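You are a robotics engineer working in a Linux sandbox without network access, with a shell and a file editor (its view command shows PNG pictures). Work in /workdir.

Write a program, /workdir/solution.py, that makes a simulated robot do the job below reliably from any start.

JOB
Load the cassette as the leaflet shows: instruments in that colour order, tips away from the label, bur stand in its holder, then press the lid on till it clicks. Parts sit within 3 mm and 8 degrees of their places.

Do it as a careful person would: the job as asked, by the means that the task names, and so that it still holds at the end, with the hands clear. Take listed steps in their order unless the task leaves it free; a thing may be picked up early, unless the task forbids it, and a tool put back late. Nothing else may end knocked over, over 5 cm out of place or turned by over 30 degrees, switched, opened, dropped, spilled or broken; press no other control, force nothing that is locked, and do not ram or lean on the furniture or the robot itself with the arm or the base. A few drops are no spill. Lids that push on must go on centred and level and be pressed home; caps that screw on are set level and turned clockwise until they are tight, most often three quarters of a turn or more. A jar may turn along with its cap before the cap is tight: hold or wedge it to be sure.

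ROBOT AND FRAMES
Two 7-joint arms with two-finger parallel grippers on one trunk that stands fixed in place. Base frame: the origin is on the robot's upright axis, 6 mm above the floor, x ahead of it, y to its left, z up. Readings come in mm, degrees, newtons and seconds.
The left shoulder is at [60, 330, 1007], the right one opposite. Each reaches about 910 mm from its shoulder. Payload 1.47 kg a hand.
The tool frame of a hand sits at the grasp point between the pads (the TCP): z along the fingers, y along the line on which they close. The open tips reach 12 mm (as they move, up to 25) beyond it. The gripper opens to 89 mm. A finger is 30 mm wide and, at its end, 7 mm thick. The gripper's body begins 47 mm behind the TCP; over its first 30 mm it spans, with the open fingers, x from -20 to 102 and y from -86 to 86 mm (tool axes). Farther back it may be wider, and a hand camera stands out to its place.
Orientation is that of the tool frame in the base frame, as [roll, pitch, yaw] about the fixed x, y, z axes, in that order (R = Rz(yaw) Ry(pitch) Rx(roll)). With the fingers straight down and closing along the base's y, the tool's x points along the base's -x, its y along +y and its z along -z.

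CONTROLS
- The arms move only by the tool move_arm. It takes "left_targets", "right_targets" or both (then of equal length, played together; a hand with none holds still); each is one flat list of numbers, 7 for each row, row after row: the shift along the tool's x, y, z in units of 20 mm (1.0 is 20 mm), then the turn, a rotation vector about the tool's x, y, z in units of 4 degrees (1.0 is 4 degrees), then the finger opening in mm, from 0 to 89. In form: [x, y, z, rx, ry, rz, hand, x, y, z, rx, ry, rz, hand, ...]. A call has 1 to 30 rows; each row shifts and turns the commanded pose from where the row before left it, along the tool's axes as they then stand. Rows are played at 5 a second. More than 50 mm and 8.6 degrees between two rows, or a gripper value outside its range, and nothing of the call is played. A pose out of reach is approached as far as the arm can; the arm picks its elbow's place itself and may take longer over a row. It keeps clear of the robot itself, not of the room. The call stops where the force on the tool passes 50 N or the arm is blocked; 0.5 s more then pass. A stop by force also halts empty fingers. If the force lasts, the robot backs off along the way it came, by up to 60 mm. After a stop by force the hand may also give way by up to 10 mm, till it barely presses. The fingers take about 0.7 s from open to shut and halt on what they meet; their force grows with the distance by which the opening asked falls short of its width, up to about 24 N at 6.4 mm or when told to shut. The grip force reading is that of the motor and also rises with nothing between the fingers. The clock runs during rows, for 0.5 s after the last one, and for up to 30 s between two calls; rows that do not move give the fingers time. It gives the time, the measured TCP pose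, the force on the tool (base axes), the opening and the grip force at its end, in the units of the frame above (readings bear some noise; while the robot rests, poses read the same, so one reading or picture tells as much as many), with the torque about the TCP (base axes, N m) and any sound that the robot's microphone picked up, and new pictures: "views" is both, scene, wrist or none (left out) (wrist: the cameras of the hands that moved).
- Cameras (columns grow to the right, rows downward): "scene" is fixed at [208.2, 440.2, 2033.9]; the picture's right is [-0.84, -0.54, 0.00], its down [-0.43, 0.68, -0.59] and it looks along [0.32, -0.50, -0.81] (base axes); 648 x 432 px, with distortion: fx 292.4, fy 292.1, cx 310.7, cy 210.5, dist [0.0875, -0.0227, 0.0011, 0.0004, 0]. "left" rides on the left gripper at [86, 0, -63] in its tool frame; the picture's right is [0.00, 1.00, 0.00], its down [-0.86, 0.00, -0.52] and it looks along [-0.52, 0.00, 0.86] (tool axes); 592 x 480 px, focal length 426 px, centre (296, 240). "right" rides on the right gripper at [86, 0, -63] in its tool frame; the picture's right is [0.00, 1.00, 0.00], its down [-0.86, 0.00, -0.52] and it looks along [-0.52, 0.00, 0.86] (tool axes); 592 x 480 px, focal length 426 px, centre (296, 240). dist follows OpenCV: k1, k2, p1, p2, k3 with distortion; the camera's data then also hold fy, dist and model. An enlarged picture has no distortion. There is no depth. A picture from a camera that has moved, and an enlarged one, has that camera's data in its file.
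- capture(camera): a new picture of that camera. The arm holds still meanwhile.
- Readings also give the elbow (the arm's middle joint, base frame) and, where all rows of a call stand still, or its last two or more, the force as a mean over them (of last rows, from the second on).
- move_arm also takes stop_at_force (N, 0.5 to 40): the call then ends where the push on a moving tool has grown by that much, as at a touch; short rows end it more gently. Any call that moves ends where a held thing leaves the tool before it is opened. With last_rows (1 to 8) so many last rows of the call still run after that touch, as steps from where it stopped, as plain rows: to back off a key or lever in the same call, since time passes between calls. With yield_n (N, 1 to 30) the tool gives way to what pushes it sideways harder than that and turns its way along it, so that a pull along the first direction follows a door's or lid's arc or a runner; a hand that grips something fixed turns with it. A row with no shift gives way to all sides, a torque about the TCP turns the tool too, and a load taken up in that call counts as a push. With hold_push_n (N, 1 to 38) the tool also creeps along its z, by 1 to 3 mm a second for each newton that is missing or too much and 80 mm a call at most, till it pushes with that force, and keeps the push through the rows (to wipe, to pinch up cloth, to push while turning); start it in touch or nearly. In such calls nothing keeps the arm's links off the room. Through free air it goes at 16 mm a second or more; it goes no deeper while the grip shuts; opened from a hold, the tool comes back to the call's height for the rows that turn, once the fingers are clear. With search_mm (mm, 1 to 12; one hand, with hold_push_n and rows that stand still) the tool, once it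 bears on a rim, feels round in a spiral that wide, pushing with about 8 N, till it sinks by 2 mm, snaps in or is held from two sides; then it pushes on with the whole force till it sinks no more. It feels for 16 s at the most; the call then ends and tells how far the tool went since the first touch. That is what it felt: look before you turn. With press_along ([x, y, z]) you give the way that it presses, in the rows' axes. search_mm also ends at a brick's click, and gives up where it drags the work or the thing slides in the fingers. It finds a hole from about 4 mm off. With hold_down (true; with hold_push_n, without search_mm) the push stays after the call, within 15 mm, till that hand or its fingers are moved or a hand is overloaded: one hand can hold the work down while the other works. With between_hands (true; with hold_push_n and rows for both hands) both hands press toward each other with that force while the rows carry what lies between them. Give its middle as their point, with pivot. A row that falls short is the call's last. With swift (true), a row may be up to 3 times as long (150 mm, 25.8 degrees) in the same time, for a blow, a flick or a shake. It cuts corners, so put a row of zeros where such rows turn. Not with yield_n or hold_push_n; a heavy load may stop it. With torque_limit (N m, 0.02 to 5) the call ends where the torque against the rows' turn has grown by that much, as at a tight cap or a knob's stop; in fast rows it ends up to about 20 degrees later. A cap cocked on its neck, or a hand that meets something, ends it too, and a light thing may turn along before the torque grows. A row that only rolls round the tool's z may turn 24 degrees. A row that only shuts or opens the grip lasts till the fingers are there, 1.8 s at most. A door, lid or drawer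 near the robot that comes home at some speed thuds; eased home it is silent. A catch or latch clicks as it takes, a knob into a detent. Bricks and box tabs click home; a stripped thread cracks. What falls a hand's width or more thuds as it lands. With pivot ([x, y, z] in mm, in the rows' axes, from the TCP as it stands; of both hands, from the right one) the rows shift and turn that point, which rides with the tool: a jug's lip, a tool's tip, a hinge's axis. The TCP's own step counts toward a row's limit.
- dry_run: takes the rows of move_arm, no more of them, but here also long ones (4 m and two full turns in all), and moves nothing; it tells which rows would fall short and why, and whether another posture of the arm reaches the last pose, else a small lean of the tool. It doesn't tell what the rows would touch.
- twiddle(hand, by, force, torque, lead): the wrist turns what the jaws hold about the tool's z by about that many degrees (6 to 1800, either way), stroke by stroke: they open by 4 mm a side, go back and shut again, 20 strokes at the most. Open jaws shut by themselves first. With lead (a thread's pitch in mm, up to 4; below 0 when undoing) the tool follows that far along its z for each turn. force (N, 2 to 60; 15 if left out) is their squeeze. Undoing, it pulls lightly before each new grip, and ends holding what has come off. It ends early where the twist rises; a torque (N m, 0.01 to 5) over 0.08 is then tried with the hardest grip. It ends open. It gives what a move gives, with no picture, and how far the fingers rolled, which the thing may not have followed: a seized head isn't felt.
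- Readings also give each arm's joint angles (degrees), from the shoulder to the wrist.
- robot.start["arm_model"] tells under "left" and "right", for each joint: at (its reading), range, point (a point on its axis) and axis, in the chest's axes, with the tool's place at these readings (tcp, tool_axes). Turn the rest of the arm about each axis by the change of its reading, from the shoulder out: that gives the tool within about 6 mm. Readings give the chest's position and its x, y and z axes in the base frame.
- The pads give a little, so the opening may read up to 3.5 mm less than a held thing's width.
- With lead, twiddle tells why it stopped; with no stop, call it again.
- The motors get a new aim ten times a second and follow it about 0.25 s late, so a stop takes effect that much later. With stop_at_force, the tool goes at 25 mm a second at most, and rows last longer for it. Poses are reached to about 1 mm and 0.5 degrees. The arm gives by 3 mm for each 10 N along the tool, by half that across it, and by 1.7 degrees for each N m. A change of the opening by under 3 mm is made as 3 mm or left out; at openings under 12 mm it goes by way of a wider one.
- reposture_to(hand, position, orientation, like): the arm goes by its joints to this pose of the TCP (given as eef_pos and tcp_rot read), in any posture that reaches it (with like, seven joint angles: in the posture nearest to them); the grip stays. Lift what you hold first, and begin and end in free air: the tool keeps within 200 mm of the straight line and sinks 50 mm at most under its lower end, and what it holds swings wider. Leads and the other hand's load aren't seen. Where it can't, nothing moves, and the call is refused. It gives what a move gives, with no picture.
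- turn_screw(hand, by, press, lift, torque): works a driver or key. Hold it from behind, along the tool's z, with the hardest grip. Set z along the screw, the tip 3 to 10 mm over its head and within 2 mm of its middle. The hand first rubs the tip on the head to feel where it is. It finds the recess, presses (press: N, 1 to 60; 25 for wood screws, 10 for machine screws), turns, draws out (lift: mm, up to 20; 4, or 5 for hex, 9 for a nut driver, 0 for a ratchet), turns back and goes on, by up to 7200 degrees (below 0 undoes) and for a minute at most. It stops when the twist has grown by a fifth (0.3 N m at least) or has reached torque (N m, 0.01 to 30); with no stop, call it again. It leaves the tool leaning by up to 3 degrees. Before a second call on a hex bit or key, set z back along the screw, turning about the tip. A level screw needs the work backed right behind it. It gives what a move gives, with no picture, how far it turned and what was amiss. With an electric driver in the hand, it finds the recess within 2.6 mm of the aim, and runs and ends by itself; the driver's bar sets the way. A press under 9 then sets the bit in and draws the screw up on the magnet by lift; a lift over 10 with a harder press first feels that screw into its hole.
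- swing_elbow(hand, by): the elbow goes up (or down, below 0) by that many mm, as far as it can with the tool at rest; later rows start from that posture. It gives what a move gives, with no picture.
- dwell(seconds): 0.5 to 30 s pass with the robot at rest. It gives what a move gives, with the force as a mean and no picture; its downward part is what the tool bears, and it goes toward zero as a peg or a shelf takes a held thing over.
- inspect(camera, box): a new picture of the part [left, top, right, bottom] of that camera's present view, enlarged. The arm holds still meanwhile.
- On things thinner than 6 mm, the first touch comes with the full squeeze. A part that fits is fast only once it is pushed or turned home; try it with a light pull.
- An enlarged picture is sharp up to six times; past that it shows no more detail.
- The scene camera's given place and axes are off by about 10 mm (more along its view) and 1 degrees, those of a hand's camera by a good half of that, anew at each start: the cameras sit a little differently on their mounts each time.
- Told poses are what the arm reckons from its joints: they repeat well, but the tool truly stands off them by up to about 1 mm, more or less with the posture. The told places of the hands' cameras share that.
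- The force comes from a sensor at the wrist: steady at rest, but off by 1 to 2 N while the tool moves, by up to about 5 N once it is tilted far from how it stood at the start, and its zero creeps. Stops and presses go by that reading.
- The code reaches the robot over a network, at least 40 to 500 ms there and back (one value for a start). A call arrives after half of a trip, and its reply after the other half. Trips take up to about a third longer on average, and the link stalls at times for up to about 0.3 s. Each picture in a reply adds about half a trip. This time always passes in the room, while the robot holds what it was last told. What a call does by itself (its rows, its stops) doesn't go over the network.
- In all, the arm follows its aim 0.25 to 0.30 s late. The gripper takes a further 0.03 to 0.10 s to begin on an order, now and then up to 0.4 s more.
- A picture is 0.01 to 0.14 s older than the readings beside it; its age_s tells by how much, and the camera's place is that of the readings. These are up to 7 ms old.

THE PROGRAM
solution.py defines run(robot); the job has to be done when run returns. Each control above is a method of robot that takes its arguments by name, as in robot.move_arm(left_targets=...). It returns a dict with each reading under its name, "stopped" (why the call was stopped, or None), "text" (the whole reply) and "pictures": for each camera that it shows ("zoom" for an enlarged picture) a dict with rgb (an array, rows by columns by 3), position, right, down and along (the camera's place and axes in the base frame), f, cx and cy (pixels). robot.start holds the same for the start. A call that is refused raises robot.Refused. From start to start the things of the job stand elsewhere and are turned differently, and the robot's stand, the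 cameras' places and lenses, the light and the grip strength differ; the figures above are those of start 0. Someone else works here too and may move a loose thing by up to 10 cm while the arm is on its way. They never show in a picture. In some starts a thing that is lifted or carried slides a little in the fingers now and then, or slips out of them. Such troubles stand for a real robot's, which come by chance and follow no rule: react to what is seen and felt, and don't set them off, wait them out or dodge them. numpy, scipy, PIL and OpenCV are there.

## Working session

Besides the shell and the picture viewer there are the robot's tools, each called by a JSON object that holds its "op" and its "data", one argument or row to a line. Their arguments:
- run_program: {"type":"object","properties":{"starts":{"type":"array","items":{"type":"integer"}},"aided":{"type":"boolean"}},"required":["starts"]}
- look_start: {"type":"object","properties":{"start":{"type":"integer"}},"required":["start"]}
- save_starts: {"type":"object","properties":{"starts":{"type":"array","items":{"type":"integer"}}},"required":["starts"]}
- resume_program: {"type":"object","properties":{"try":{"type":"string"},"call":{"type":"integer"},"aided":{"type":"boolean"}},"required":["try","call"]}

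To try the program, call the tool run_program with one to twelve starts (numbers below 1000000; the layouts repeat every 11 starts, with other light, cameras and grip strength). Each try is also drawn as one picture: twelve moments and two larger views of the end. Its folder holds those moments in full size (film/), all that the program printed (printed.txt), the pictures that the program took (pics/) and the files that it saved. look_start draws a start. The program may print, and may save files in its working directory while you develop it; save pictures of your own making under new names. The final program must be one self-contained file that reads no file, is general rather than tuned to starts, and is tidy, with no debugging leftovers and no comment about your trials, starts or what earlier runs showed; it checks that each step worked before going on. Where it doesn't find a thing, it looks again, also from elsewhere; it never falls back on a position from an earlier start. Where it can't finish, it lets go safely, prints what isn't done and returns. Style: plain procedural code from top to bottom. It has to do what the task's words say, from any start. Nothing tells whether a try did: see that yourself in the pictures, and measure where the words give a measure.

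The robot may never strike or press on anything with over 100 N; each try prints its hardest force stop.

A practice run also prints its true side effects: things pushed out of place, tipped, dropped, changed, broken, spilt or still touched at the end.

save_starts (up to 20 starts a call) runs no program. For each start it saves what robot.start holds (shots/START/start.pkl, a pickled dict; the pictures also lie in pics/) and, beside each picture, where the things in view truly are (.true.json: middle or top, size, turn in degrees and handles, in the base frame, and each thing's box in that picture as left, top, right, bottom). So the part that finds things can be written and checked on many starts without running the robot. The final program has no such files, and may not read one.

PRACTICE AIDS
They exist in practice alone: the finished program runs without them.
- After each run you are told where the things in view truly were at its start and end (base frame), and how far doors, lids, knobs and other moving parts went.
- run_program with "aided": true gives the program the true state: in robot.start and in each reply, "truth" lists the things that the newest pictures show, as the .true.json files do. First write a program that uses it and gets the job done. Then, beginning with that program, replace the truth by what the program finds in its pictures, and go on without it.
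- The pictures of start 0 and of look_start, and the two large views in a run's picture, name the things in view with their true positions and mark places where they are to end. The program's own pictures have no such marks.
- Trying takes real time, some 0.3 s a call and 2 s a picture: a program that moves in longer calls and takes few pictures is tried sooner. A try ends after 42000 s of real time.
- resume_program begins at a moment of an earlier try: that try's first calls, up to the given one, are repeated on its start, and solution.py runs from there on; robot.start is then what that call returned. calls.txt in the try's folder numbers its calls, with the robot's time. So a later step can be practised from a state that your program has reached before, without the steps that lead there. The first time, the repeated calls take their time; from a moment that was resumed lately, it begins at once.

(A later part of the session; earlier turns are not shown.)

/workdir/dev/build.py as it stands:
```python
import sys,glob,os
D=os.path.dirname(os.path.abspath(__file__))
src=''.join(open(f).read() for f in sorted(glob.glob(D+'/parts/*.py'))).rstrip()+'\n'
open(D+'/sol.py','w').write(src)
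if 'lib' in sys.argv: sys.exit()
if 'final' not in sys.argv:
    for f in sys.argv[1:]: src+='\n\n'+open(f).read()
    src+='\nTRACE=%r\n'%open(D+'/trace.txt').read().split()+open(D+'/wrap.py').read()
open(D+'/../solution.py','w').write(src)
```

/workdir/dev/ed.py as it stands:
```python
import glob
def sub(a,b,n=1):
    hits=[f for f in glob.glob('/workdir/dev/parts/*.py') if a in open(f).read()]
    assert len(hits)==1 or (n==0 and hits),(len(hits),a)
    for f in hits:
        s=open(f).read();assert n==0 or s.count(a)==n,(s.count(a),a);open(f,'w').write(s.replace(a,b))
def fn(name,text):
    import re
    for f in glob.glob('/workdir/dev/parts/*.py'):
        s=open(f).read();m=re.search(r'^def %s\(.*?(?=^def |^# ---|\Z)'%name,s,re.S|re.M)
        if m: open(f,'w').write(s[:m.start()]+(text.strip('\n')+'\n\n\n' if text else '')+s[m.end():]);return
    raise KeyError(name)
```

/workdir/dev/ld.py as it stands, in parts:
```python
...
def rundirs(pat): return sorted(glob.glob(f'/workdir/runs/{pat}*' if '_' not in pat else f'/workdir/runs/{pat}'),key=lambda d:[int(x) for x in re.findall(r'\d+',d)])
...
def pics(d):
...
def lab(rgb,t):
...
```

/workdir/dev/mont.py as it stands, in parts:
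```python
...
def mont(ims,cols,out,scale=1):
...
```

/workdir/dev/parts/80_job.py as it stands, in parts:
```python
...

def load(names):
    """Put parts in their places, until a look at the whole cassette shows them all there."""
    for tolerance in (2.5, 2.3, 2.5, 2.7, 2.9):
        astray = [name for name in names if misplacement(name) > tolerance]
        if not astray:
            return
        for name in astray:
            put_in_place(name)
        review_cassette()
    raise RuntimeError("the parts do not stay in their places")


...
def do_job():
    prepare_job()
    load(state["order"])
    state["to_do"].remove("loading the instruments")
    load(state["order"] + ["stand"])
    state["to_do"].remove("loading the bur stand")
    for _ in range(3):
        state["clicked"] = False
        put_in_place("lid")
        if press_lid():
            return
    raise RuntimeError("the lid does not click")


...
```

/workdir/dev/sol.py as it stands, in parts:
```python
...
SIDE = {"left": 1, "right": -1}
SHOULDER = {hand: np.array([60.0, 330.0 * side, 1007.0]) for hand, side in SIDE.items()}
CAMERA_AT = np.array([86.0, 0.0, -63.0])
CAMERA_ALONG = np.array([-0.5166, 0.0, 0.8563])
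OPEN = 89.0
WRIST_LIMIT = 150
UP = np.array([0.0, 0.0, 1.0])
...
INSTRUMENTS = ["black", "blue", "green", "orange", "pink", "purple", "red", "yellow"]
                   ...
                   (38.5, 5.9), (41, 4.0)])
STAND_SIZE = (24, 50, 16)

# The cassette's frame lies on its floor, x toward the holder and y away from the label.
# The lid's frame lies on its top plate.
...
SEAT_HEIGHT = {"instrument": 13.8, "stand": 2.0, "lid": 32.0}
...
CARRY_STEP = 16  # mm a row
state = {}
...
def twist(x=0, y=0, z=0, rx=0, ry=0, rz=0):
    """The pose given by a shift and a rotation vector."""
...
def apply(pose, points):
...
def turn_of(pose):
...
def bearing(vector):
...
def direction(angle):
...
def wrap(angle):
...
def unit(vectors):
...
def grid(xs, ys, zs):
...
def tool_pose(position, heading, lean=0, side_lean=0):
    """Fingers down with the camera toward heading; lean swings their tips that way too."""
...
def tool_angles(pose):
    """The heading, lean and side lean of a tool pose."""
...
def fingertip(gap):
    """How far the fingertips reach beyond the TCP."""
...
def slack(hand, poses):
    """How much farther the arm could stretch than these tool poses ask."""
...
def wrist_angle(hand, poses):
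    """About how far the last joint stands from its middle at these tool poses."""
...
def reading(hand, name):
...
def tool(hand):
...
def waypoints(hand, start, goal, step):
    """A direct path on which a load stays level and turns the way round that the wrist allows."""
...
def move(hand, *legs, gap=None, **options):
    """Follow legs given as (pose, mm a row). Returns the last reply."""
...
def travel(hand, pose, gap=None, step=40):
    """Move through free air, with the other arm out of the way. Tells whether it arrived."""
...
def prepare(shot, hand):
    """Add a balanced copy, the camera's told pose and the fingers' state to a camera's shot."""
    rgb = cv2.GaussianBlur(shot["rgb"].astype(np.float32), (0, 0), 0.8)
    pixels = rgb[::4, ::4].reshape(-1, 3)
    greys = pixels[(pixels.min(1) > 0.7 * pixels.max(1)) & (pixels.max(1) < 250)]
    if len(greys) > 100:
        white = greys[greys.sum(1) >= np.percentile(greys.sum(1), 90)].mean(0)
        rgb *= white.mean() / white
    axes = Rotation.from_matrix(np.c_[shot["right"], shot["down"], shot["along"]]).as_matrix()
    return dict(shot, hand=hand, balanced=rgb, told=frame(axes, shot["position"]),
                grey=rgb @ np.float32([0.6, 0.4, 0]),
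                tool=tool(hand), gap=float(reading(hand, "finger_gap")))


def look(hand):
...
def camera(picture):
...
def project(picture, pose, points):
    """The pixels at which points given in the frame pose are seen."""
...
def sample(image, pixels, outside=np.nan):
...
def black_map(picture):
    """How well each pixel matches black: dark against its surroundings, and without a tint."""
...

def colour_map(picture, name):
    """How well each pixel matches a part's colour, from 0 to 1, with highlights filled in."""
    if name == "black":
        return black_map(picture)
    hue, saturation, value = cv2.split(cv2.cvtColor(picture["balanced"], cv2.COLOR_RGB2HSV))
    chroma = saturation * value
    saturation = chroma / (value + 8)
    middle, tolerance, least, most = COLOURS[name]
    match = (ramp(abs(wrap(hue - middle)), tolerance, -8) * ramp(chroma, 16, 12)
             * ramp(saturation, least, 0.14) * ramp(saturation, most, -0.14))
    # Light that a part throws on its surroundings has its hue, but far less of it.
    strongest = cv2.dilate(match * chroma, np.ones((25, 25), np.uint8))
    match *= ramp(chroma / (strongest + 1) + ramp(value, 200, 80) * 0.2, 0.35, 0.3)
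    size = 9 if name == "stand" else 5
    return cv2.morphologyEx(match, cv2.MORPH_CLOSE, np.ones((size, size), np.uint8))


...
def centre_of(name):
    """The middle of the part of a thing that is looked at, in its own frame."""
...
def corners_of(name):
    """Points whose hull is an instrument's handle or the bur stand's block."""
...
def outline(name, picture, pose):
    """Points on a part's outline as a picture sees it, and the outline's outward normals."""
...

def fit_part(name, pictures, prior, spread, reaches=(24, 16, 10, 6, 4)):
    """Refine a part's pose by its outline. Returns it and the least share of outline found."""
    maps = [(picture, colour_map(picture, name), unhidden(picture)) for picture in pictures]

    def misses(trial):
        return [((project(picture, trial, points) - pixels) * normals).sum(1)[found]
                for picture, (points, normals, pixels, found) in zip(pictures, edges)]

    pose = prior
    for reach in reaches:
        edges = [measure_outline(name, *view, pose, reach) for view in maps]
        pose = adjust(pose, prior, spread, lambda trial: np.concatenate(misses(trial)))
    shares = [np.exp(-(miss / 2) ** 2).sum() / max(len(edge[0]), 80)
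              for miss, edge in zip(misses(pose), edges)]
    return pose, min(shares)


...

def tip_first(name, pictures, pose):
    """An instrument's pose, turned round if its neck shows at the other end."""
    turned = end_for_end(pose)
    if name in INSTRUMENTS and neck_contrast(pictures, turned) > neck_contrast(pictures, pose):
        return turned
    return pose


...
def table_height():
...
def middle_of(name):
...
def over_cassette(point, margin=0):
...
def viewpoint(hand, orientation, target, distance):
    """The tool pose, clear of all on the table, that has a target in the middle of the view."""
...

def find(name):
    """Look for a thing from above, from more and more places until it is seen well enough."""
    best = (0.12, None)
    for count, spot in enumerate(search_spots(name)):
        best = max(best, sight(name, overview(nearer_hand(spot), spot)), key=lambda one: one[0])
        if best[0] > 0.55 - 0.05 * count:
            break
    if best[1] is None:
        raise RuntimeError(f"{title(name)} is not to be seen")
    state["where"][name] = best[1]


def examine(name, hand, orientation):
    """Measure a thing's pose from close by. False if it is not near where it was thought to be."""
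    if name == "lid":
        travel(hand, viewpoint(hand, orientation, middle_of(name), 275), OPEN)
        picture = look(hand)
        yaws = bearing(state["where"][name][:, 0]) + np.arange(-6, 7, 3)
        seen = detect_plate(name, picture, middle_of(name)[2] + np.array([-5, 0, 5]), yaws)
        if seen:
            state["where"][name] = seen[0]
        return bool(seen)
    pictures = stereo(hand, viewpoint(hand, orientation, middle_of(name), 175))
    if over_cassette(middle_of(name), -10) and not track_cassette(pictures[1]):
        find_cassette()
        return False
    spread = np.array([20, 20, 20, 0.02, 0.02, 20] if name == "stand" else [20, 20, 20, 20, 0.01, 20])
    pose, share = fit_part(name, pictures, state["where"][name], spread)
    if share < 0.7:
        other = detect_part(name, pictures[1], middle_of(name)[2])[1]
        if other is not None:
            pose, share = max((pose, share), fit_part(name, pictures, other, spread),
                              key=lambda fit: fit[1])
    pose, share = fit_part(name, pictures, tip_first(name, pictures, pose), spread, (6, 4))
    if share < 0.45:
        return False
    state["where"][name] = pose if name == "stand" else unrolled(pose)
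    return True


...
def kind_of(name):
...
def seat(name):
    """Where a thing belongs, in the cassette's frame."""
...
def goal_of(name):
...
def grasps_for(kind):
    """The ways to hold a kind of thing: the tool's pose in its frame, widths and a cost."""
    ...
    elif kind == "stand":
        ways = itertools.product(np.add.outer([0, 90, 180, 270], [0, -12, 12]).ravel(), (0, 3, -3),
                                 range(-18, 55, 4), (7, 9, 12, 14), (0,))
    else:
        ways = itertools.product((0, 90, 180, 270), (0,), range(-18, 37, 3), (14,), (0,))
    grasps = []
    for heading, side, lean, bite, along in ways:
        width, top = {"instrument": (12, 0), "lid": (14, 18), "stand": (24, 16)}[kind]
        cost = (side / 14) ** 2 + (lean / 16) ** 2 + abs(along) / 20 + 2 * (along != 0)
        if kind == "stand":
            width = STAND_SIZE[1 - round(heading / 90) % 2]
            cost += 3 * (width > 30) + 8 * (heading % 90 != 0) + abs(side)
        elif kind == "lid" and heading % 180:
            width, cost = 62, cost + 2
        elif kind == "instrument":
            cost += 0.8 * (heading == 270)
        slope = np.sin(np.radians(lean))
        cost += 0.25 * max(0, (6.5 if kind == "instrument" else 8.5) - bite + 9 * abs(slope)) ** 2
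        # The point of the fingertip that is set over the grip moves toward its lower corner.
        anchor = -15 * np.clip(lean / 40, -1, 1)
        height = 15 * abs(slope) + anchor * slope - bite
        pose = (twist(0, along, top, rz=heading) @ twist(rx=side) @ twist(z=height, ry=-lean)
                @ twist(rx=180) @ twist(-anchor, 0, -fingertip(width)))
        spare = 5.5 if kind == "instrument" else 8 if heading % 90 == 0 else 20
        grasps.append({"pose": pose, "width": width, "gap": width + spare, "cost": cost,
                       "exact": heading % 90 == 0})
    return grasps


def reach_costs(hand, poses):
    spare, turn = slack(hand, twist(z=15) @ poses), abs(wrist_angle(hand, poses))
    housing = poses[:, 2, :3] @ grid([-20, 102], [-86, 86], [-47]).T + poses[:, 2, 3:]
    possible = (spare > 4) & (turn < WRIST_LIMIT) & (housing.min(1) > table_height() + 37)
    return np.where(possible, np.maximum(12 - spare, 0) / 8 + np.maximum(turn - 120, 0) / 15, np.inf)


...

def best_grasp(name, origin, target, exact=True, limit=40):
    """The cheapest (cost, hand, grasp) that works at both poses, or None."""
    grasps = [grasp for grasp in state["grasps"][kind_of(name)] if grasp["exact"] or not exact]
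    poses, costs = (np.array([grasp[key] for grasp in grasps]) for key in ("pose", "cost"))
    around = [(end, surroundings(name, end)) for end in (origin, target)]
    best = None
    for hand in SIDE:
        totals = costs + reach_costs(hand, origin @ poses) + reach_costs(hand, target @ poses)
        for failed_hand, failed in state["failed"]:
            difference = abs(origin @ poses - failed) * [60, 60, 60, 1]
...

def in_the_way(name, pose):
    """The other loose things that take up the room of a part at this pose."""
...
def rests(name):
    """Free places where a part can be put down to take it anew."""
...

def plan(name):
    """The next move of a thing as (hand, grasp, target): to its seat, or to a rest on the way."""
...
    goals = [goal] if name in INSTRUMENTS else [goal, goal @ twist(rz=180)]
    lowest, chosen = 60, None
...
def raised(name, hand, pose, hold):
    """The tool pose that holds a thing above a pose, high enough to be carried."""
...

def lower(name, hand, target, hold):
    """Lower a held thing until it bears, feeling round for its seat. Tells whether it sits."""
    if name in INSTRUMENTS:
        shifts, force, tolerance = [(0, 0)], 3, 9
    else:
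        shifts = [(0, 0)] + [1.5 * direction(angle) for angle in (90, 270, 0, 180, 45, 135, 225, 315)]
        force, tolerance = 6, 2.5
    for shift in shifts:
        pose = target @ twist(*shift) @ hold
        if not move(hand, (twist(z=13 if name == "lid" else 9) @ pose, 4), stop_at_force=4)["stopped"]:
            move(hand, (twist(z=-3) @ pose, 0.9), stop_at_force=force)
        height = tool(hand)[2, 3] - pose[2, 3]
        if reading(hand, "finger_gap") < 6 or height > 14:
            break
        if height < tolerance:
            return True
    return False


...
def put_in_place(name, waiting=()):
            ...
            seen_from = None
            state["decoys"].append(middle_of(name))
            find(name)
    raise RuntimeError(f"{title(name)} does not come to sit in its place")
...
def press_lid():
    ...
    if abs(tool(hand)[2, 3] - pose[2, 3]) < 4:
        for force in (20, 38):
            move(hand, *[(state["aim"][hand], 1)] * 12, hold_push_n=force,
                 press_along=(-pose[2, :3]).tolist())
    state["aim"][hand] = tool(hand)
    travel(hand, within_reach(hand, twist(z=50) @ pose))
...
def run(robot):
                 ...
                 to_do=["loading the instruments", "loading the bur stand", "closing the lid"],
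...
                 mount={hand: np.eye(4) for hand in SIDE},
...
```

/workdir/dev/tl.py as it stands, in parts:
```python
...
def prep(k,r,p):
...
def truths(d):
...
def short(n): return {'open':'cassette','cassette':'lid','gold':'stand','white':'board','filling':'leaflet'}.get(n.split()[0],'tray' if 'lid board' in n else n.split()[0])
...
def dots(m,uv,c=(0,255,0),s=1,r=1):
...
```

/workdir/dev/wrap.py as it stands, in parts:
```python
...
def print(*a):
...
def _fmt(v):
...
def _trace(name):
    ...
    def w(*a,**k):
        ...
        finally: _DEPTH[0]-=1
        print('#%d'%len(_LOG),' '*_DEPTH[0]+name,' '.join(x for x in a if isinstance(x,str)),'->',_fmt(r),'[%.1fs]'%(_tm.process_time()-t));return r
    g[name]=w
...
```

View /tmp/a.png

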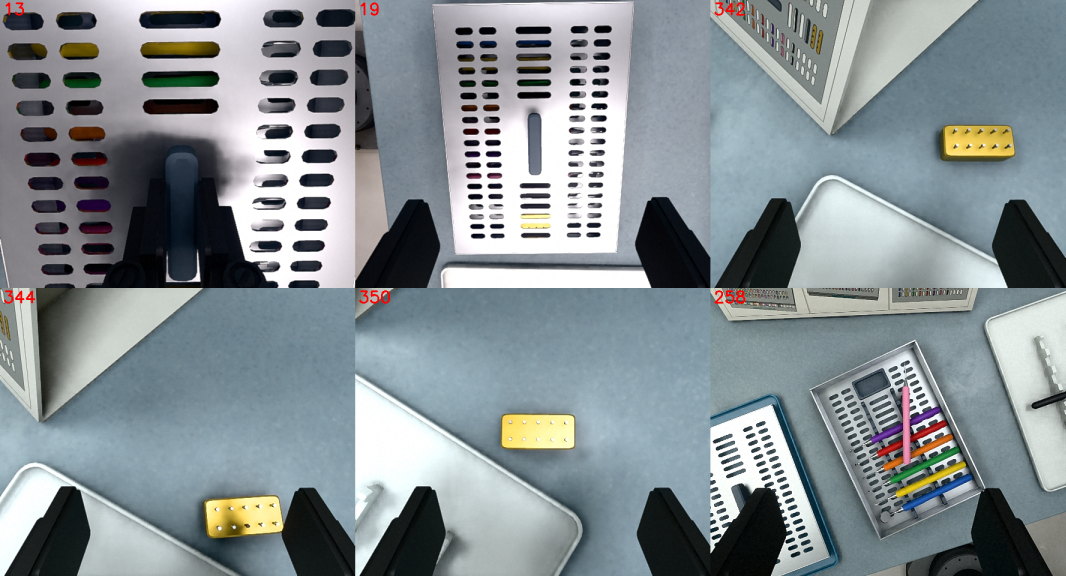

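```bash
cd /workdir/dev; sed -i 's/def load(/def load_parts(/; s/    load(state/    load_parts(state/' parts/80_job.py; python3 - <<'E'
from tl import *
start,L=load(rundirs('013_start0')[0]);last=None
for i,(n,k,r) in enumerate(L):
    for t in r.get('truth') or []:
        if 'stand' in t['name'] and 330<i<348: print(i+1,t['centre'],end='; ')
    if 338<i<344 and 'right_eef_pos' in r: print(r['right_eef_pos'])
print()
start,L=load(rundirs('014')[0])
for i,(n,k,r) in enumerate(L):
    if 'right_eef_pos' in r and i>8: print(i+1,r['right_eef_pos'],r['right_ft_force'],r['right_moment'],r['right_finger_gap'],k.get('hold_push_n'))
for d in rundirs('008'):
    T=truths(d);print(d[-2:],{k:v for k,v in T['leaflet'].items() if k!='name'},T['stand']['centre'],T['cassette']['centre'])
E
```

```text
332 [909.0, -173.0, 747.0]; 333 [909.0, -173.0, 747.0]; 334 [909.0, -173.0, 747.0]; 335 [909.0, -173.0, 747.0]; 336 [909.0, -173.0, 747.0]; 337 [909.0, -173.0, 747.0]; 338 [909.0, -173.0, 747.0]; 339 [909.0, -173.0, 747.0]; 340 [909.0, -173.0, 747.0]; [558.7, -579.9, 978.2]
341 [909.0, -173.0, 747.0]; [824.1, -151.7, 816.8]
342 [909.0, -173.0, 747.0]; 343 [878.0, -236.0, 747.0]; [854.7, -203.8, 816.1]
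344 [878.0, -236.0, 747.0]; 345 [878.0, -236.0, 747.0]; 346 [878.0, -236.0, 747.0]; 347 [878.0, -236.0, 747.0]; 348 [878.0, -236.0, 747.0]; 
10 [717.8, 74.2, 814.5] [-0.5, -1.2, 0.6] [0.26, 0.07, 0.14] 14.0 None
11 [718.0, 73.7, 856.7] [0.3, -0.8, -2.8] [0.14, 0.06, 0.03] 14.0 None
12 [696.0, -104.5, 834.8] [0.5, -0.1, -2.5] [-0.03, 0.06, 0.04] 14.0 None
14 [695.4, -103.8, 826.3] [0.5, -0.1, -2.0] [-0.05, 0.06, 0.03] 14.0 None
15 [695.9, -103.8, 814.0] [0.1, 0.4, 2.5] [-0.18, -0.08, 0.1] 14.0 None
16 [695.9, -104.0, 814.0] [0.5, 0.1, 1.5] [-0.07, 0.08, 0.02] 20.8 None
17 [695.0, -109.9, 838.9] [0.5, -0.2, 1.6] [-0.05, 0.08, 0.02] 20.8 None
18 [696.1, -103.1, 961.8] [0.7, -0.2, 1.5] [-0.03, 0.11, 0.03] 88.3 None
20 [696.7, -102.3, 854.5] [0.0, -0.3, 0.1] [0.05, -0.01, 0.0] 0.0 None
21 [696.4, -102.2, 824.3] [0.2, -0.2, 0.9] [0.01, 0.02, 0.0] 0.0 None
22 [697.3, -101.9, 824.0] [-8.4, -3.5, 19.6] [-0.12, 0.32, 0.05] 0.0 20
23 [696.9, -102.0, 822.9] [-21.6, -9.5, 38.4] [-0.22, 0.62, 0.06] 0.0 38
24 [696.8, -102.8, 848.4] [0.0, -0.3, 0.4] [0.05, 0.0, 0.0] 0.0 None
25 [696.5, -102.5, 874.6] [0.2, -0.2, 0.0] [0.03, 0.04, 0.0] 0.0 None
26 [561.3, -579.9, 980.4] [0.5, 0.2, 0.5] [-0.03, 0.05, 0.01] 0.0 None
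t0 {'centre': [1007.0, 104.0, 867.0], 'size': [420.0, 193.0, 265.0], 'yaw': -105.0, 'tilt': 0, 'foot_top_z': [734.0, 1000.0]} [909.0, -173.0, 747.0] [686.0, 114.0, 751.0]
t1 {'centre': [994.0, 191.0, 865.0], 'size': [420.0, 193.0, 265.0], 'yaw': -86.0, 'tilt': 0, 'foot_top_z': [733.0, 998.0]} [826.0, -54.0, 749.0] [704.0, 165.0, 750.0]
t3 {'centre': [992.0, -223.0, 882.0], 'size': [420.0, 193.0, 265.0], 'yaw': -99.0, 'tilt': 0, 'foot_top_z': [749.0, 1014.0]} [803.0, -409.0, 766.0] [696.0, -94.0, 766.0]
t4 {'centre': [1027.0, -191.0, 878.0], 'size': [420.0, 193.0, 265.0], 'yaw': -91.0, 'tilt': 0, 'foot_top_z': [745.0, 1010.0]} [831.0, -350.0, 761.0] [696.0, -103.0, 762.0]
t5 {'centre': [1026.0, -63.0, 868.0], 'size': [420.0, 193.0, 265.0], 'yaw': -99.0, 'tilt': 0, 'foot_top_z': [735.0, 1000.0]} [809.0, -307.0, 752.0] [688.0, 0.0, 752.0]
t6 {'centre': [1041.0, 69.0, 883.0], 'size': [420.0, 193.0, 265.0], 'yaw': -90.0, 'tilt': 0, 'foot_top_z': [750.0, 1015.0]} [919.0, -246.0, 762.0] [682.0, 16.0, 767.0]
t7 {'centre': [1059.0, -29.0, 881.0], 'size': [420.0, 193.0, 265.0], 'yaw': -82.0, 'tilt': 0, 'foot_top_z': [748.0, 1013.0]} [912.0, -380.0, 761.0] [729.0, -64.0, 765.0]
t8 {'centre': [1032.0, -24.0, 865.0], 'size': [420.0, 193.0, 265.0], 'yaw': -94.0, 'tilt': 0, 'foot_top_z': [733.0, 998.0]} [808.0, -312.0, 749.0] [687.0, 14.0, 750.0]
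t9 {'centre': [1024.0, -90.0, 880.0], 'size': [420.0, 193.0, 265.0], 'yaw': -87.0, 'tilt': 0, 'foot_top_z': [747.0, 1013.0]} [923.0, -346.0, 760.0] [674.0, -42.0, 764.0]
10 {'centre': [1016.0, -164.0, 880.0], 'size': [420.0, 193.0, 265.0], 'yaw': -96.0, 'tilt': 0, 'foot_top_z': [748.0, 1013.0]} [856.0, -336.0, 760.0] [684.0, -69.0, 765.0]
13 {'centre': [1035.0, 56.0, 869.0], 'size': [420.0, 193.0, 265.0], 'yaw': -101.0, 'tilt': 0, 'foot_top_z': [737.0, 1002.0]} [835.0, -255.0, 753.0] [689.0, 23.0, 754.0]
```

```bash
cd /workdir/dev; python3 - <<'E'
from ed import *
# tilt cost in the world
sub('''        cost = (side / 14) ** 2 + (lean / 16) ** 2 + abs(along) / 20 + 2 * (along != 0)
''','''        cost = (side / 28) ** 2 + abs(along) / 20 + 2 * (along != 0)
''')
fn('reach_costs','''
def fallen_stand_grasps():
    """Further ways to hold the bur stand: from its sides, its ends and below."""
    grasps = []
    for heading, lean, offset, depth in itertools.product(range(0, 360, 90), range(-174, 180, 6),
                                                          (-8, 0, 8), (-4, 0, 4)):
        width = STAND_SIZE[1 - heading // 90 % 2]
        pose = (tool_pose(centre_of("stand"), heading, lean)
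                @ twist(offset, 0, depth - fingertip(width)))
        if not -18 <= lean <= 54:
            grasps.append({"pose": pose, "width": width, "gap": width + 8, "exact": False,
                           "cost": 4 + abs(offset) / 8 + (4 - depth) ** 2 / 16})
    return grasps


def reach_costs(hand, poses):
    """How awkward these tool poses are for an arm; infinite where they cannot be taken."""
    spare, turn = slack(hand, twist(z=15) @ poses), abs(wrist_angle(hand, poses))
    tilt = np.degrees(np.arccos(np.clip(-poses[:, 2, 2], -1, 1)))
    housing = poses[:, 2, :3] @ grid([-20, 102], [-86, 86], [-47]).T + poses[:, 2, 3:]
    possible = ((spare > 4) & (turn < WRIST_LIMIT) & (tilt < 56)
                & (housing.min(1) > table_height() + 37))
    costs = np.maximum(12 - spare, 0) / 8 + np.maximum(turn - 120, 0) / 15 + (tilt / 22.5) ** 2
    return np.where(possible, costs, np.inf)
''')
sub('''                       "exact": heading % 90 == 0})
    return grasps
''','''                       "exact": heading % 90 == 0})
    return grasps + (fallen_stand_grasps() if kind == "stand" else [])
''')
sub('''def plan(name):''','''def plan_righting():
    """A move that turns the fallen bur stand toward upright, so that it tips the rest of the way."""
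    origin = state["where"]["stand"]
    x, y, z = origin[2, :3]
    axis, angle = ("rx", bearing([z, y])) if abs(y) > 0.75 else ("ry", bearing([z, -x]))
    points = np.r_[corners_of("stand"), BURS + 4.5 * UP]
    lowest, chosen = 60, None
    for turn, penalty in ((64, 0), (56, 3), (45, 10), (25, 20), (0, 30)):
        attitude = twist(**{axis: np.sign(angle) * max(abs(angle) - turn, 0)})
        attitude = twist(z=-apply(attitude, points)[:, 2].min()) @ attitude
        for rest in rests("stand"):
            found = best_grasp("stand", origin, rest @ attitude, exact=False, limit=lowest - penalty)
            if found:
                lowest, chosen = found[0] + penalty, (*found[1:], rest @ attitude)
    return chosen


def plan(name):''')
sub('''    goals = [goal] if name in''','''    if name == "stand" and origin[2, 2] < np.cos(np.radians(12)):
        return plan_righting()
    goals = [goal] if name in''')
sub('''STAND_SIZE = (24, 50, 16)
''','''STAND_SIZE = (24, 50, 16)
BURS = np.array([(x, y, 20.5) for x in (-5.5, 5.5) for y in (-19, -9.5, 0, 9.5, 19)])
''')
sub('''def fit_part(name, pictures, prior, spread, reaches=(24, 16, 10, 6, 4)):
    """Refine a part's pose by its outline. Returns it and the least share of outline found."""''','''def fit_part(name, pictures, prior, spread, reaches=(24, 16, 10, 6, 4), combine=min):
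    """Refine a part's pose by its outline. Returns it and the share of the outline found."""''')
sub("return pose, min(shares)","return pose, combine(shares)")
sub('''def tip_first(''','''def burs_up(pictures, pose):
    """The bur stand's pose, turned over if the burs are not on its top."""
    options = []
    for picture, face in itertools.product(pictures, (pose, turned_over(pose))):
        facing = unit(apply(inv(face), camera(picture)[:3, 3]) - BURS.mean(0))[2]
        patches = BURS[:, None] - 3 * UP + grid(*[np.linspace(-2, 2, 9)] * 2, [0])
        shades = np.log(sample(picture["balanced"].sum(2), project(picture, face, patches), 0) + 60)
        options.append((facing, np.median(np.ptp(shades, axis=1)), face is pose))
    best, _, is_top = max(options)
    contrast = max(one[1] for one in options if one[2] == is_top and one[0] > 0.7 * best)
    return pose if (contrast > 0.3) == is_top else turned_over(pose)


def turned_over(pose):
    return pose @ twist(z=STAND_SIZE[2], ry=180)


def tip_first(''')
sub('''def examine(name, hand, orientation):''','''def views_all_round(hand, target):
    """Pictures of a point from four sides, as far as the arm gets there."""
    outward = bearing(target - SHOULDER[hand])
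    poses = np.array([viewpoint(hand, tool_pose(target, outward + heading, lean, side), target, 190)
                      for heading, lean, side in grid(range(-100, 101, 20), range(-6, 55, 12),
                                                      (-25, 0, 25))])
    rays = unit(target - poses[:, :3] @ np.r_[CAMERA_AT, 1])
    off_centre = norm(rays - poses[:, :3, :3] @ CAMERA_ALONG, axis=1)
    costs = reach_costs(hand, twist(z=-15) @ poses) / 50 + 5 * off_centre ** 2
    pictures = []
    for side in (90, 180, 270, 0):
        wanted = unit(np.r_[direction(outward + side), -1.2])
        travel(hand, poses[np.argmin(costs + norm(rays - wanted, axis=1))], OPEN)
        pictures.append(look(hand))
    return pictures


def examine_fallen_stand(hand):
    """Measure the bur stand however it lies. False if it is not where it was thought to be."""
    pictures = views_all_round(hand, middle_of("stand"))
    steps = np.arange(-40, 41, 2)
    points = middle_of("stand") + 10 * UP + grid(steps, steps, steps)
    votes = sum(sample(colour_map(picture, "stand"), project(picture, np.eye(4), points), 0)
                for picture in pictures)
    middle = points[ndimage.gaussian_filter(votes.reshape([len(steps)] * 3) ** 3, 4.5).argmax()]
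    level = twist(*middle, rz=bearing(state["where"]["stand"][:, 1]) - 90)
    guesses = [level @ twist(rx=pitch) @ twist(ry=roll) @ twist(*-centre_of("stand"))
               for pitch in range(-60, 91, 30) for roll in range(0, 180, 45)]
    pose, share = max((fit_part("stand", pictures, guess, np.full(6, 20), combine=np.mean)
                       for guess in guesses), key=lambda fit: fit[1])
    if share < 0.4:
        return False
    pose = burs_up(pictures, pose)
    state["stand_upright"] = pose[2, 2] > np.cos(np.radians(4))
    if state["stand_upright"]:
        pose = twist(*pose[:3, 3], rz=bearing(pose[:, 0]))
    state["where"]["stand"] = pose
    return True


def examine(name, hand, orientation):''')
sub('''        return bool(seen)
    pictures = stereo''','''        return bool(seen)
    if name == "stand" and not state["stand_upright"]:
        return examine_fallen_stand(hand)
    pictures = stereo''')
sub('''                find(name)
                if name != "lid" and''','''                state["stand_upright"] &= name != "stand"
                find(name)
                if name != "lid" and''')
sub('''            state["decoys"].append(middle_of(name))
''','''            state["stand_upright"] &= name != "stand" or not state["decoys"]
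            state["decoys"].append(middle_of(name))
''')
sub("decoys=[], clicked=False, gap={hand: OPEN for hand in SIDE},","decoys=[], stand_upright=True, clicked=False, gap={hand: OPEN for hand in SIDE},")
fn('lower','''
def lower(name, hand, target, hold):
    """Lower a held thing until it bears, feeling round for a tight seat. Tells whether it sits."""
    shifts, force, tolerance = [(0, 0)], 3, 9
    if name not in INSTRUMENTS and over_cassette(target[:3, 3]):
        shifts += [1.5 * direction(angle) for angle in (90, 270, 0, 180, 45, 135, 225, 315)]
        force, tolerance = 6, 2.5
    for shift in shifts:
        pose = target @ twist(*shift) @ hold
        if not move(hand, (twist(z=13 if name == "lid" else 9) @ pose, 4), stop_at_force=4)["stopped"]:
            move(hand, (twist(z=-force) @ pose, 0.9), stop_at_force=force)
        height = tool(hand)[2, 3] - pose[2, 3]
        if reading(hand, "finger_gap") < 6 or not -4.5 < height < 14:
            break
        if height < tolerance:
            return True
    return False
''')
sub('''        for force in (20, 38):
            move(hand, *[(state["aim"][hand], 1)] * 12, hold_push_n=force,
                 press_along=(-pose[2, :3]).tolist())
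''','''        for force in (14, 24, 32, 38, 38):
            # The arm bends sideways as it presses, so the tool gives way to that.
            eased = twist(*0.08 * reading(hand, "ft_force")[:2]) @ state["aim"][hand]
            move(hand, *[(eased, 5)] * 10, hold_push_n=force, press_along=(-pose[2, :3]).tolist())
            if state["clicked"]:
                break
        else:
            move(hand, *[(twist(z=-2) @ state["aim"][hand], 0.5)] * 4)
''')
# cache the colour maps
sub('''def colour_map(picture, name):
    """How well each pixel matches a part's colour, from 0 to 1, with highlights filled in."""
    if name == "black":
        return black_map(picture)
''','''def colour_map(picture, name):
    """How well each pixel matches a part's colour, from 0 to 1."""
    if name not in picture["maps"]:
        picture["maps"][name] = black_map(picture) if name == "black" else hue_map(picture, name)
    return picture["maps"][name].copy()


def hue_map(picture, name):
    """How well each pixel matches a coloured part, with highlights filled in."""
''')
sub('''grey=rgb @ np.float32([0.6, 0.4, 0]),''','''grey=rgb @ np.float32([0.6, 0.4, 0]), maps={},''')
E
cat > chaos.py <<'E'
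_rng=np.random.default_rng();_carry=carry;_call=call;_SLIP=[None];_N={}
def carry(name,hand,grasp,hold,target):
    if _N.get(name,0)<CHAOS.get(kind_of(name),0) and norm(target[:2,3]-state['where'][name][:2,3])>CHAOS.get('far',40):
        _N[name]=_N.get(name,0)+1
        n=len(waypoints(hand,state['aim'][hand],raised(name,hand,target,hold),CARRY_STEP));_SLIP[0]=[int(_rng.uniform(.1,1)*n),grasp['width'],hand]
    try: return _carry(name,hand,grasp,hold,target)
    finally: _SLIP[0]=None
def call(control,**k):
    s=_SLIP[0]
    if s and control=='move_arm' and s[2]+'_targets' in k:
        key=s[2]+'_targets';rows=np.reshape(k[key],(-1,7))
        if s[0]<len(rows):
            rows=np.r_[rows,np.zeros((3,7))][:min(s[0]+3,30)];rows[s[0]:,6]=s[1]+10;_SLIP[0]=None
            _call(control,**{key:rows.ravel().tolist()});print('#%d CHAOS'%len(_LOG))
            return dict(_call(control,**{key:[0,0,0,0,0,0,s[1]+10]*2+[0,0,-.5,0,0,0,s[1]+10]*2+[0]*7*4}),stopped='chaos')
        s[0]-=len(rows)
    return _call(control,**k)
E
echo "CHAOS={'instrument':2,'stand':3,'lid':2}" > ch1.py; echo "examine_fallen_stand burs_up" >> trace.txt
python3 - <<'E'
import re
s=open('/workdir/dev/wrap.py').read()
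s=s.replace("'->',_fmt(r),","'->',_fmt(r),_fmt(state['where'][a[0]]) if name=='examine' else '',")
open('/workdir/dev/wrap.py','w').write(s)
E
cat > t5.py <<'E'
from tl import *
d=rundirs('013_start0')[0];P={p[0]:p[1:] for p in pics(d)};state.update(pickle.load(open(d+'/state.pkl','rb')))
state['grasps']={k:grasps_for(k) for k in SEAT_HEIGHT}
ims=[]
for c in(342,350,365,385):
    p=prep(*P[c]);t={short(t['name']):t for t in P[c][1]['truth']}['stand'];T=twist(*t['centre'],rz=t['yaw'])@twist(z=-12.5)
    T,s=fit_part('stand',[p],T,np.array([5,5,.01,.01,.01,5]));patches = BURS[:, None] - 3 * UP + grid(*[np.linspace(-2, 2, 9)] * 2, [0])
    sh=np.log(sample(p["balanced"].sum(2), project(p, T, patches), 0) + 60);print(c,np.median(np.ptp(sh,axis=1)))
    u,v=project(p,T,[0,0,8]).astype(int);ims.append(dots(lab(p['rgb'],c),project(p,T,BURS-4.5*UP),(0,0,255))[max(v-90,0):v+90,u-90:u+90])
mont(ims,4,'/tmp/a.png',1.5)
for xy in((620,-30),(760,-50),(880,-200)):
  for R in(twist(z=12,ry=90),twist(z=25,ry=180),twist(z=25,rx=90)):
   for yaw in (0,90):
    state['where']['stand']=twist(*xy,734,rz=yaw)@R;t=time.time();r=plan('stand');print(xy,yaw,turn_of(R),r and (r[0],r[1]['width'],np.round(tool_angles(state['where']['stand']@r[1]['pose'])),np.round(tool_angles(r[2]@r[1]['pose'])),round(np.degrees(np.arccos(r[2][2,2])))),'%.1f'%(time.time()-t))
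E
python3 t5.py; python3 build.py chaos.py ch1.py
```

```text
342 1.0350106
350 0.30991173
365 0.41181874
385 0.6003547
(620, -30) 0 [ 0. 90.  0.] None 5.5
(620, -30) 90 [ 0. 90.  0.] ('left', 50, array([ 90., -12.,  -0.]), array([-87.,  52.,  -0.]), 26) 2.6
(620, -30) 0 [  0. 180.   0.] ('right', 24, array([90.,  6., -0.]), array([  4.,   6., -25.]), 155) 3.3
(620, -30) 90 [  0. 180.   0.] ('left', 50, array([ 90., -18.,  -0.]), array([-87.,  46.,  -0.]), 116) 2.6
(620, -30) 0 [90.  0.  0.] ('right', 24, array([-90., -24.,  -0.]), array([93., 40., -0.]), 26) 2.7
(620, -30) 90 [90.  0.  0.] ('right', 24, array([ -0., -12.,  -0.]), array([93., 52., -0.]), 26) 2.5
(760, -50) 0 [ 0. 90.  0.] ('right', 50, array([-0., 12., -0.]), array([93., 37., -0.]), 65) 2.6
(760, -50) 90 [ 0. 90.  0.] ('right', 50, array([90., 30., -0.]), array([93., 55., -0.]), 65) 2.6
(760, -50) 0 [  0. 180.   0.] ('right', 50, array([-0., 12., -0.]), array([-42.,  37.,  -0.]), 155) 2.6
(760, -50) 90 [  0. 180.   0.] ('right', 24, array([-0., 12.,  0.]), array([-45.,  11.,  25.]), 155) 2.6
(760, -50) 0 [90.  0.  0.] ('right', 24, array([90., 42.,  0.]), array([-87., -22.,  -0.]), 26) 2.7
(760, -50) 90 [90.  0.  0.] ('right', 24, array([-0., 12., -0.]), array([93., 37., -0.]), 65) 3.1
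(880, -200) 0 [ 0. 90.  0.] ('right', 50, array([-0., 30., -0.]), array([93., 55., -0.]), 65) 3.1
(880, -200) 90 [ 0. 90.  0.] None 3.1
(880, -200) 0 [  0. 180.   0.] ('right', 50, array([-0., 30., -0.]), array([-42.,  55.,  -0.]), 155) 3.1
(880, -200) 90 [  0. 180.   0.] ('right', 24, array([-0., 30.,  0.]), array([-49.,  28.,  26.]), 155) 3.0
(880, -200) 0 [90.  0.  0.] None 2.8
(880, -200) 90 [90.  0.  0.] ('right', 24, array([-0., 30., -0.]), array([48., 55.,  0.]), 65) 2.8
```

View /tmp/a.png

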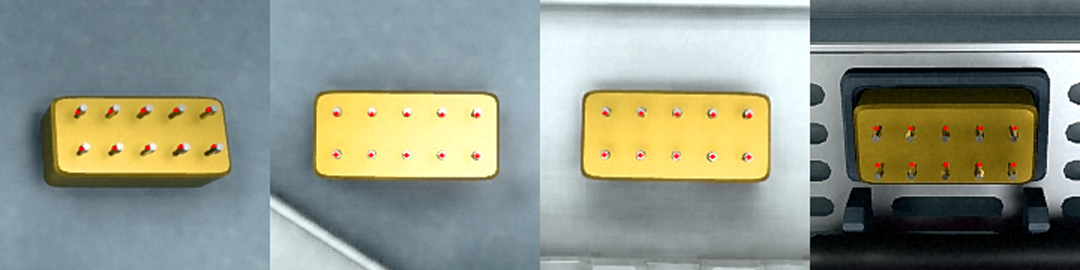

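```bash
cd /workdir/dev; python3 - <<'E'
from ed import *
sub("(contrast > 0.3)","(contrast > 0.22)")
fn('plan_righting','''
def tipped(pose, turn):
    """The bur stand on level ground, this many degrees nearer to upright than at a pose."""
    x, y, z = pose[2, :3]
    axis, angle = ("rx", bearing([z, y])) if abs(y) > 0.75 else ("ry", bearing([z, -x]))
    attitude = twist(**{axis: np.sign(angle) * max(abs(angle) - turn, 0)})
    return twist(z=-apply(attitude, np.r_[corners_of("stand"), BURS])[:, 2].min()) @ attitude


def tipping_moves(pose, places):
    """Moves that set the fallen bur stand on an edge from which it tips toward upright."""
    return [(place @ tipped(pose, turn), penalty, None)
            for turn, penalty in ((64, 0), (56, 3), (47, 10)) for place in places]


def cheapest_move(name, origin, moves, limit):
    """The best (cost, hand, grasp, target) of moves given as (target, penalty, moves to follow)."""
    best = None
    for target, penalty, onward in moves:
        exact = over_cassette(target[:3, 3])
        first = limit > penalty and best_grasp(name, origin, target, exact, limit - penalty)
        if not first:
            continue
        second = cheapest_move(name, target, onward, limit - penalty - first[0]) if onward else [0]
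        if second:
            limit = penalty + first[0] + second[0]
            best = (limit, *first[1:], target)
    return best
''')
fn('plan','''
def plan(name):
    """The next move of a thing as (hand, grasp, target): to its seat, or to a rest on the way."""
    origin, goal = state["where"][name], goal_of(name)
    detour = 7 + 5 * state["rested"].count(name)
    if name == "stand" and origin[2, 2] < np.cos(np.radians(12)):
        moves = tipping_moves(origin, rests(name))
        for rest in rests(name):
            on_the_spot = [rest @ twist(rz=turn) for turn in range(0, 360, 45)]
            moves.append((rest @ tipped(origin, 0), detour + 8, tipping_moves(origin, on_the_spot)))
    else:
        home = [(goal @ twist(rz=turn), 0, None) for turn in ([0] if name in INSTRUMENTS else [0, 180])]
        moves = [] if in_the_way(name, goal) else list(home)
        moves += [(rest, detour, home) for rest in rests(name)]
    best = cheapest_move(name, origin, moves, 70)
    return best and best[1:]
''')
sub("def best_grasp(name, origin, target, exact=True, limit=40):","def best_grasp(name, origin, target, exact, limit):")
sub("BURS = np.array([(x, y, 20.5) for x in (-5.5, 5.5) for y in (-19, -9.5, 0, 9.5, 19)])","BURS = np.array([(x, y, 25) for x in (-6, 6) for y in (-19, -9.5, 0, 9.5, 19)])  # their tips")
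sub("BURS[:, None] - 3 * UP","BURS[:, None] - 7.5 * UP")
E
python3 t5.py | tail -18; python3 build.py chaos.py ch1.py
```

```text
(620, -30) 0 [ 0. 90.  0.] None 4.7
(620, -30) 90 [ 0. 90.  0.] ('left', 50, array([ 90., -12.,  -0.]), array([-87.,  52.,  -0.]), 26) 2.2
(620, -30) 0 [  0. 180.   0.] ('right', 24, array([90., -6., -0.]), array([ 3., -6., -0.]), 180) 12.2
(620, -30) 90 [  0. 180.   0.] ('left', 50, array([ 90., -18.,  -0.]), array([-87.,  46.,  -0.]), 116) 1.7
(620, -30) 0 [90.  0.  0.] ('right', 24, array([-90., -24.,  -0.]), array([93., 40., -0.]), 26) 1.6
(620, -30) 90 [90.  0.  0.] ('right', 24, array([ -0., -12.,  -0.]), array([93., 52., -0.]), 26) 1.7
(760, -50) 0 [ 0. 90.  0.] ('right', 50, array([-0., 12., -0.]), array([-87.,  12.,  -0.]), 90) 7.9
(760, -50) 90 [ 0. 90.  0.] ('right', 50, array([90., 30., -0.]), array([93., 30., -0.]), 90) 7.0
(760, -50) 0 [  0. 180.   0.] ('right', 50, array([-0., 12., -0.]), array([-87.,  12.,  -0.]), 180) 10.3
(760, -50) 90 [  0. 180.   0.] ('right', 24, array([-0., 12.,  0.]), array([ 3., 12.,  0.]), 180) 9.4
(760, -50) 0 [90.  0.  0.] ('right', 24, array([90., 42.,  0.]), array([-87., -22.,  -0.]), 26) 1.4
(760, -50) 90 [90.  0.  0.] ('right', 24, array([-0., 12., -0.]), array([-87.,  12.,  -0.]), 90) 8.3
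(880, -200) 0 [ 0. 90.  0.] ('right', 50, array([-0., 30., -0.]), array([93., 30., -0.]), 90) 6.3
(880, -200) 90 [ 0. 90.  0.] None 2.6
(880, -200) 0 [  0. 180.   0.] ('right', 50, array([-0., 30., -0.]), array([93., 30., -0.]), 180) 7.1
(880, -200) 90 [  0. 180.   0.] ('right', 24, array([-0., 30.,  0.]), array([ 3., 30.,  0.]), 180) 7.7
(880, -200) 0 [90.  0.  0.] None 2.1
(880, -200) 90 [90.  0.  0.] ('right', 24, array([-0., 30., -0.]), array([93., 30., -0.]), 90) 7.6
```

{"op": "run_program", "data": {
  "starts": [5,8],
  "aided": true
}}

```text
start 5: the program ran to its end; ended at 1603 s after 710 calls; force stops 0; side effects: none; picture: runs/015_start5/film.png
truly, at the start (base frame, mm): open instrument cassette middle [688.0, 0.0, 752.0], turned -103.0 degrees; blue mouth mirror middle [703.0, -309.0, 754.0], turned -179.0 degrees; yellow dental probe middle [610.0, -311.0, 754.0], turned 1.0 degrees; green gum probe middle [765.0, -308.0, 754.0], turned -179.0 degrees; orange spoon excavator middle [548.0, -311.0, 755.0], turned -179.0 degrees; red filling plugger middle [641.0, -312.0, 755.0], turned 1.0 degrees; purple ball burnisher middle [734.0, -310.0, 755.0], turned 1.0 degrees; pink hand scaler middle [579.0, -311.0, 755.0], turned -179.0 degrees; black cement spatula middle [672.0, -309.0, 755.0], turned -179.0 degrees; gold bur stand middle [809.0, -307.0, 752.0], turned 1.0 degrees; cassette lid middle [721.0, 324.0, 754.0], turned -17.0 degrees; blue lid board middle [721.0, 324.0, 740.0], turned -107.0 degrees; white instrument board middle [681.0, -309.0, 746.0], turned -89.0 degrees
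truly, at the end (base frame, mm): open instrument cassette middle [688.0, 0.0, 752.0], turned -103.0 degrees; blue mouth mirror middle [713.0, 104.0, 753.0], turned -104.0 degrees; yellow dental probe middle [708.0, 80.0, 755.0], turned 76.0 degrees; green gum probe middle [701.0, 55.0, 754.0], turned -178.0 degrees; orange spoon excavator middle [694.0, 32.0, 754.0], turned 77.0 degrees; red filling plugger middle [689.0, 7.0, 754.0], turned 76.0 degrees; purple ball burnisher middle [682.0, -16.0, 754.0], turned -104.0 degrees; pink hand scaler middle [678.0, -41.0, 754.0], turned 77.0 degrees; black cement spatula middle [673.0, -66.0, 754.0], turned -3.0 degrees; gold bur stand middle [664.0, -101.0, 755.0], turned 77.0 degrees; cassette lid middle [688.0, 0.0, 774.0], turned 77.0 degrees; white instrument board middle [681.0, -309.0, 746.0], turned -89.0 degrees; blue lid board middle [721.0, 324.0, 740.0], turned -107.0 degrees; teal t-shirt middle [861.0, 717.0, 737.0], its own corners (two of the hem, then the upper outer ends) [[599.0, 539.0, 737.0], [605.0, 904.0, 738.0], [993.0, 990.0, 738.0], [984.0, 441.0, 738.0]], the middle of its top edge [1085.0, 713.0, 737.0], 100% lying open
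The cassette is loaded and its lid has clicked home.
END t 1601.9 calls 710 cpu 100

start 8: the program ran to its end; ended at 1391 s after 663 calls; force stops 0; side effects: none; picture: runs/015_start8/film.png
truly, at the start (base frame, mm): open instrument cassette middle [687.0, 14.0, 750.0], turned -26.0 degrees; blue mouth mirror middle [701.0, -274.0, 752.0], turned 175.0 degrees; yellow dental probe middle [609.0, -266.0, 752.0], turned -5.0 degrees; green gum probe middle [763.0, -280.0, 752.0], turned 175.0 degrees; orange spoon excavator middle [547.0, -259.0, 753.0], turned 175.0 degrees; red filling plugger middle [639.0, -270.0, 753.0], turned -5.0 degrees; purple ball burnisher middle [732.0, -279.0, 753.0], turned -5.0 degrees; pink hand scaler middle [578.0, -263.0, 753.0], turned 175.0 degrees; black cement spatula middle [670.0, -271.0, 753.0], turned 175.0 degrees; gold bur stand middle [808.0, -312.0, 749.0], turned 176.0 degrees; cassette lid middle [752.0, 301.0, 752.0], turned -11.0 degrees; white instrument board middle [679.0, -272.0, 743.0], turned -95.0 degrees; blue lid board middle [752.0, 301.0, 738.0], turned -101.0 degrees
truly, at the end (base frame, mm): open instrument cassette middle [687.0, 14.0, 750.0], turned -26.0 degrees; blue mouth mirror middle [590.0, 61.0, 751.0], turned -26.0 degrees; yellow dental probe middle [613.0, 50.0, 752.0], turned 153.0 degrees; green gum probe middle [636.0, 39.0, 752.0], turned 154.0 degrees; orange spoon excavator middle [657.0, 27.0, 752.0], turned 50.0 degrees; red filling plugger middle [679.0, 16.0, 752.0], turned -26.0 degrees; purple ball burnisher middle [702.0, 5.0, 752.0], turned 154.0 degrees; pink hand scaler middle [724.0, -4.0, 752.0], turned 154.0 degrees; black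 cement spatula middle [748.0, -16.0, 752.0], turned -130.0 degrees; gold bur stand middle [808.0, -312.0, 749.0], turned 176.0 degrees; cassette lid middle [752.0, 301.0, 752.0], turned -11.0 degrees; white instrument board middle [679.0, -272.0, 743.0], turned -95.0 degrees; teal t-shirt middle [890.0, 690.0, 735.0], its own corners (two of the hem, then the upper outer ends) [[621.0, 522.0, 735.0], [640.0, 886.0, 736.0], [1031.0, 958.0, 736.0], [1003.0, 409.0, 736.0]], the middle of its top edge [1114.0, 678.0, 734.0], 100% lying open; blue lid board middle [752.0, 301.0, 738.0], turned -101.0 degrees
Stopped: the black instrument does not come to sit in its place. Not done: loading the instruments, loading the bur stand, closing the lid.
END t 1391.1 calls 663 cpu 140
```

```bash
cd /workdir/dev; python3 ev.py 015
```

```text
015_start5 blu(1.0,0.1,-1;-1,0) yel(0.5,1.4,1;179,0)!! gre(1.5,0.4,0;-75,0)!! ora(0.5,-0.1,0;-180,0)!! red(1.0,1.3,0;179,0)!! pur(-0.0,-0.1,0;-1,0) pin(0.2,0.3,0;-180,0)!! bla(0.7,1.2,0;100,0)!! sta(-0.2,0.1,0;0,0) lid(0.0,0.0,0;0,0) #706snap | END t 1601.9 calls 710 cpu 100
015_start8 blu(0.2,-0.0,-1;-0,0) yel(0.7,0.6,0;179,0)!! gre(1.2,0.7,0;180,0)!! ora(0.3,0.1,0;76,0)!! red(-0.1,0.3,0;-0,0) pur(0.4,0.4,0;180,0)!! pin(-0.9,0.4,0;180,0)!! bla(1.0,0.1,0;-104,0)!! sta(147.1,-240.5,-4;22,0)!! lid(-66.7,286.6,-20;15,0)!! | END t 1391.1 calls 663 cpu 140
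```

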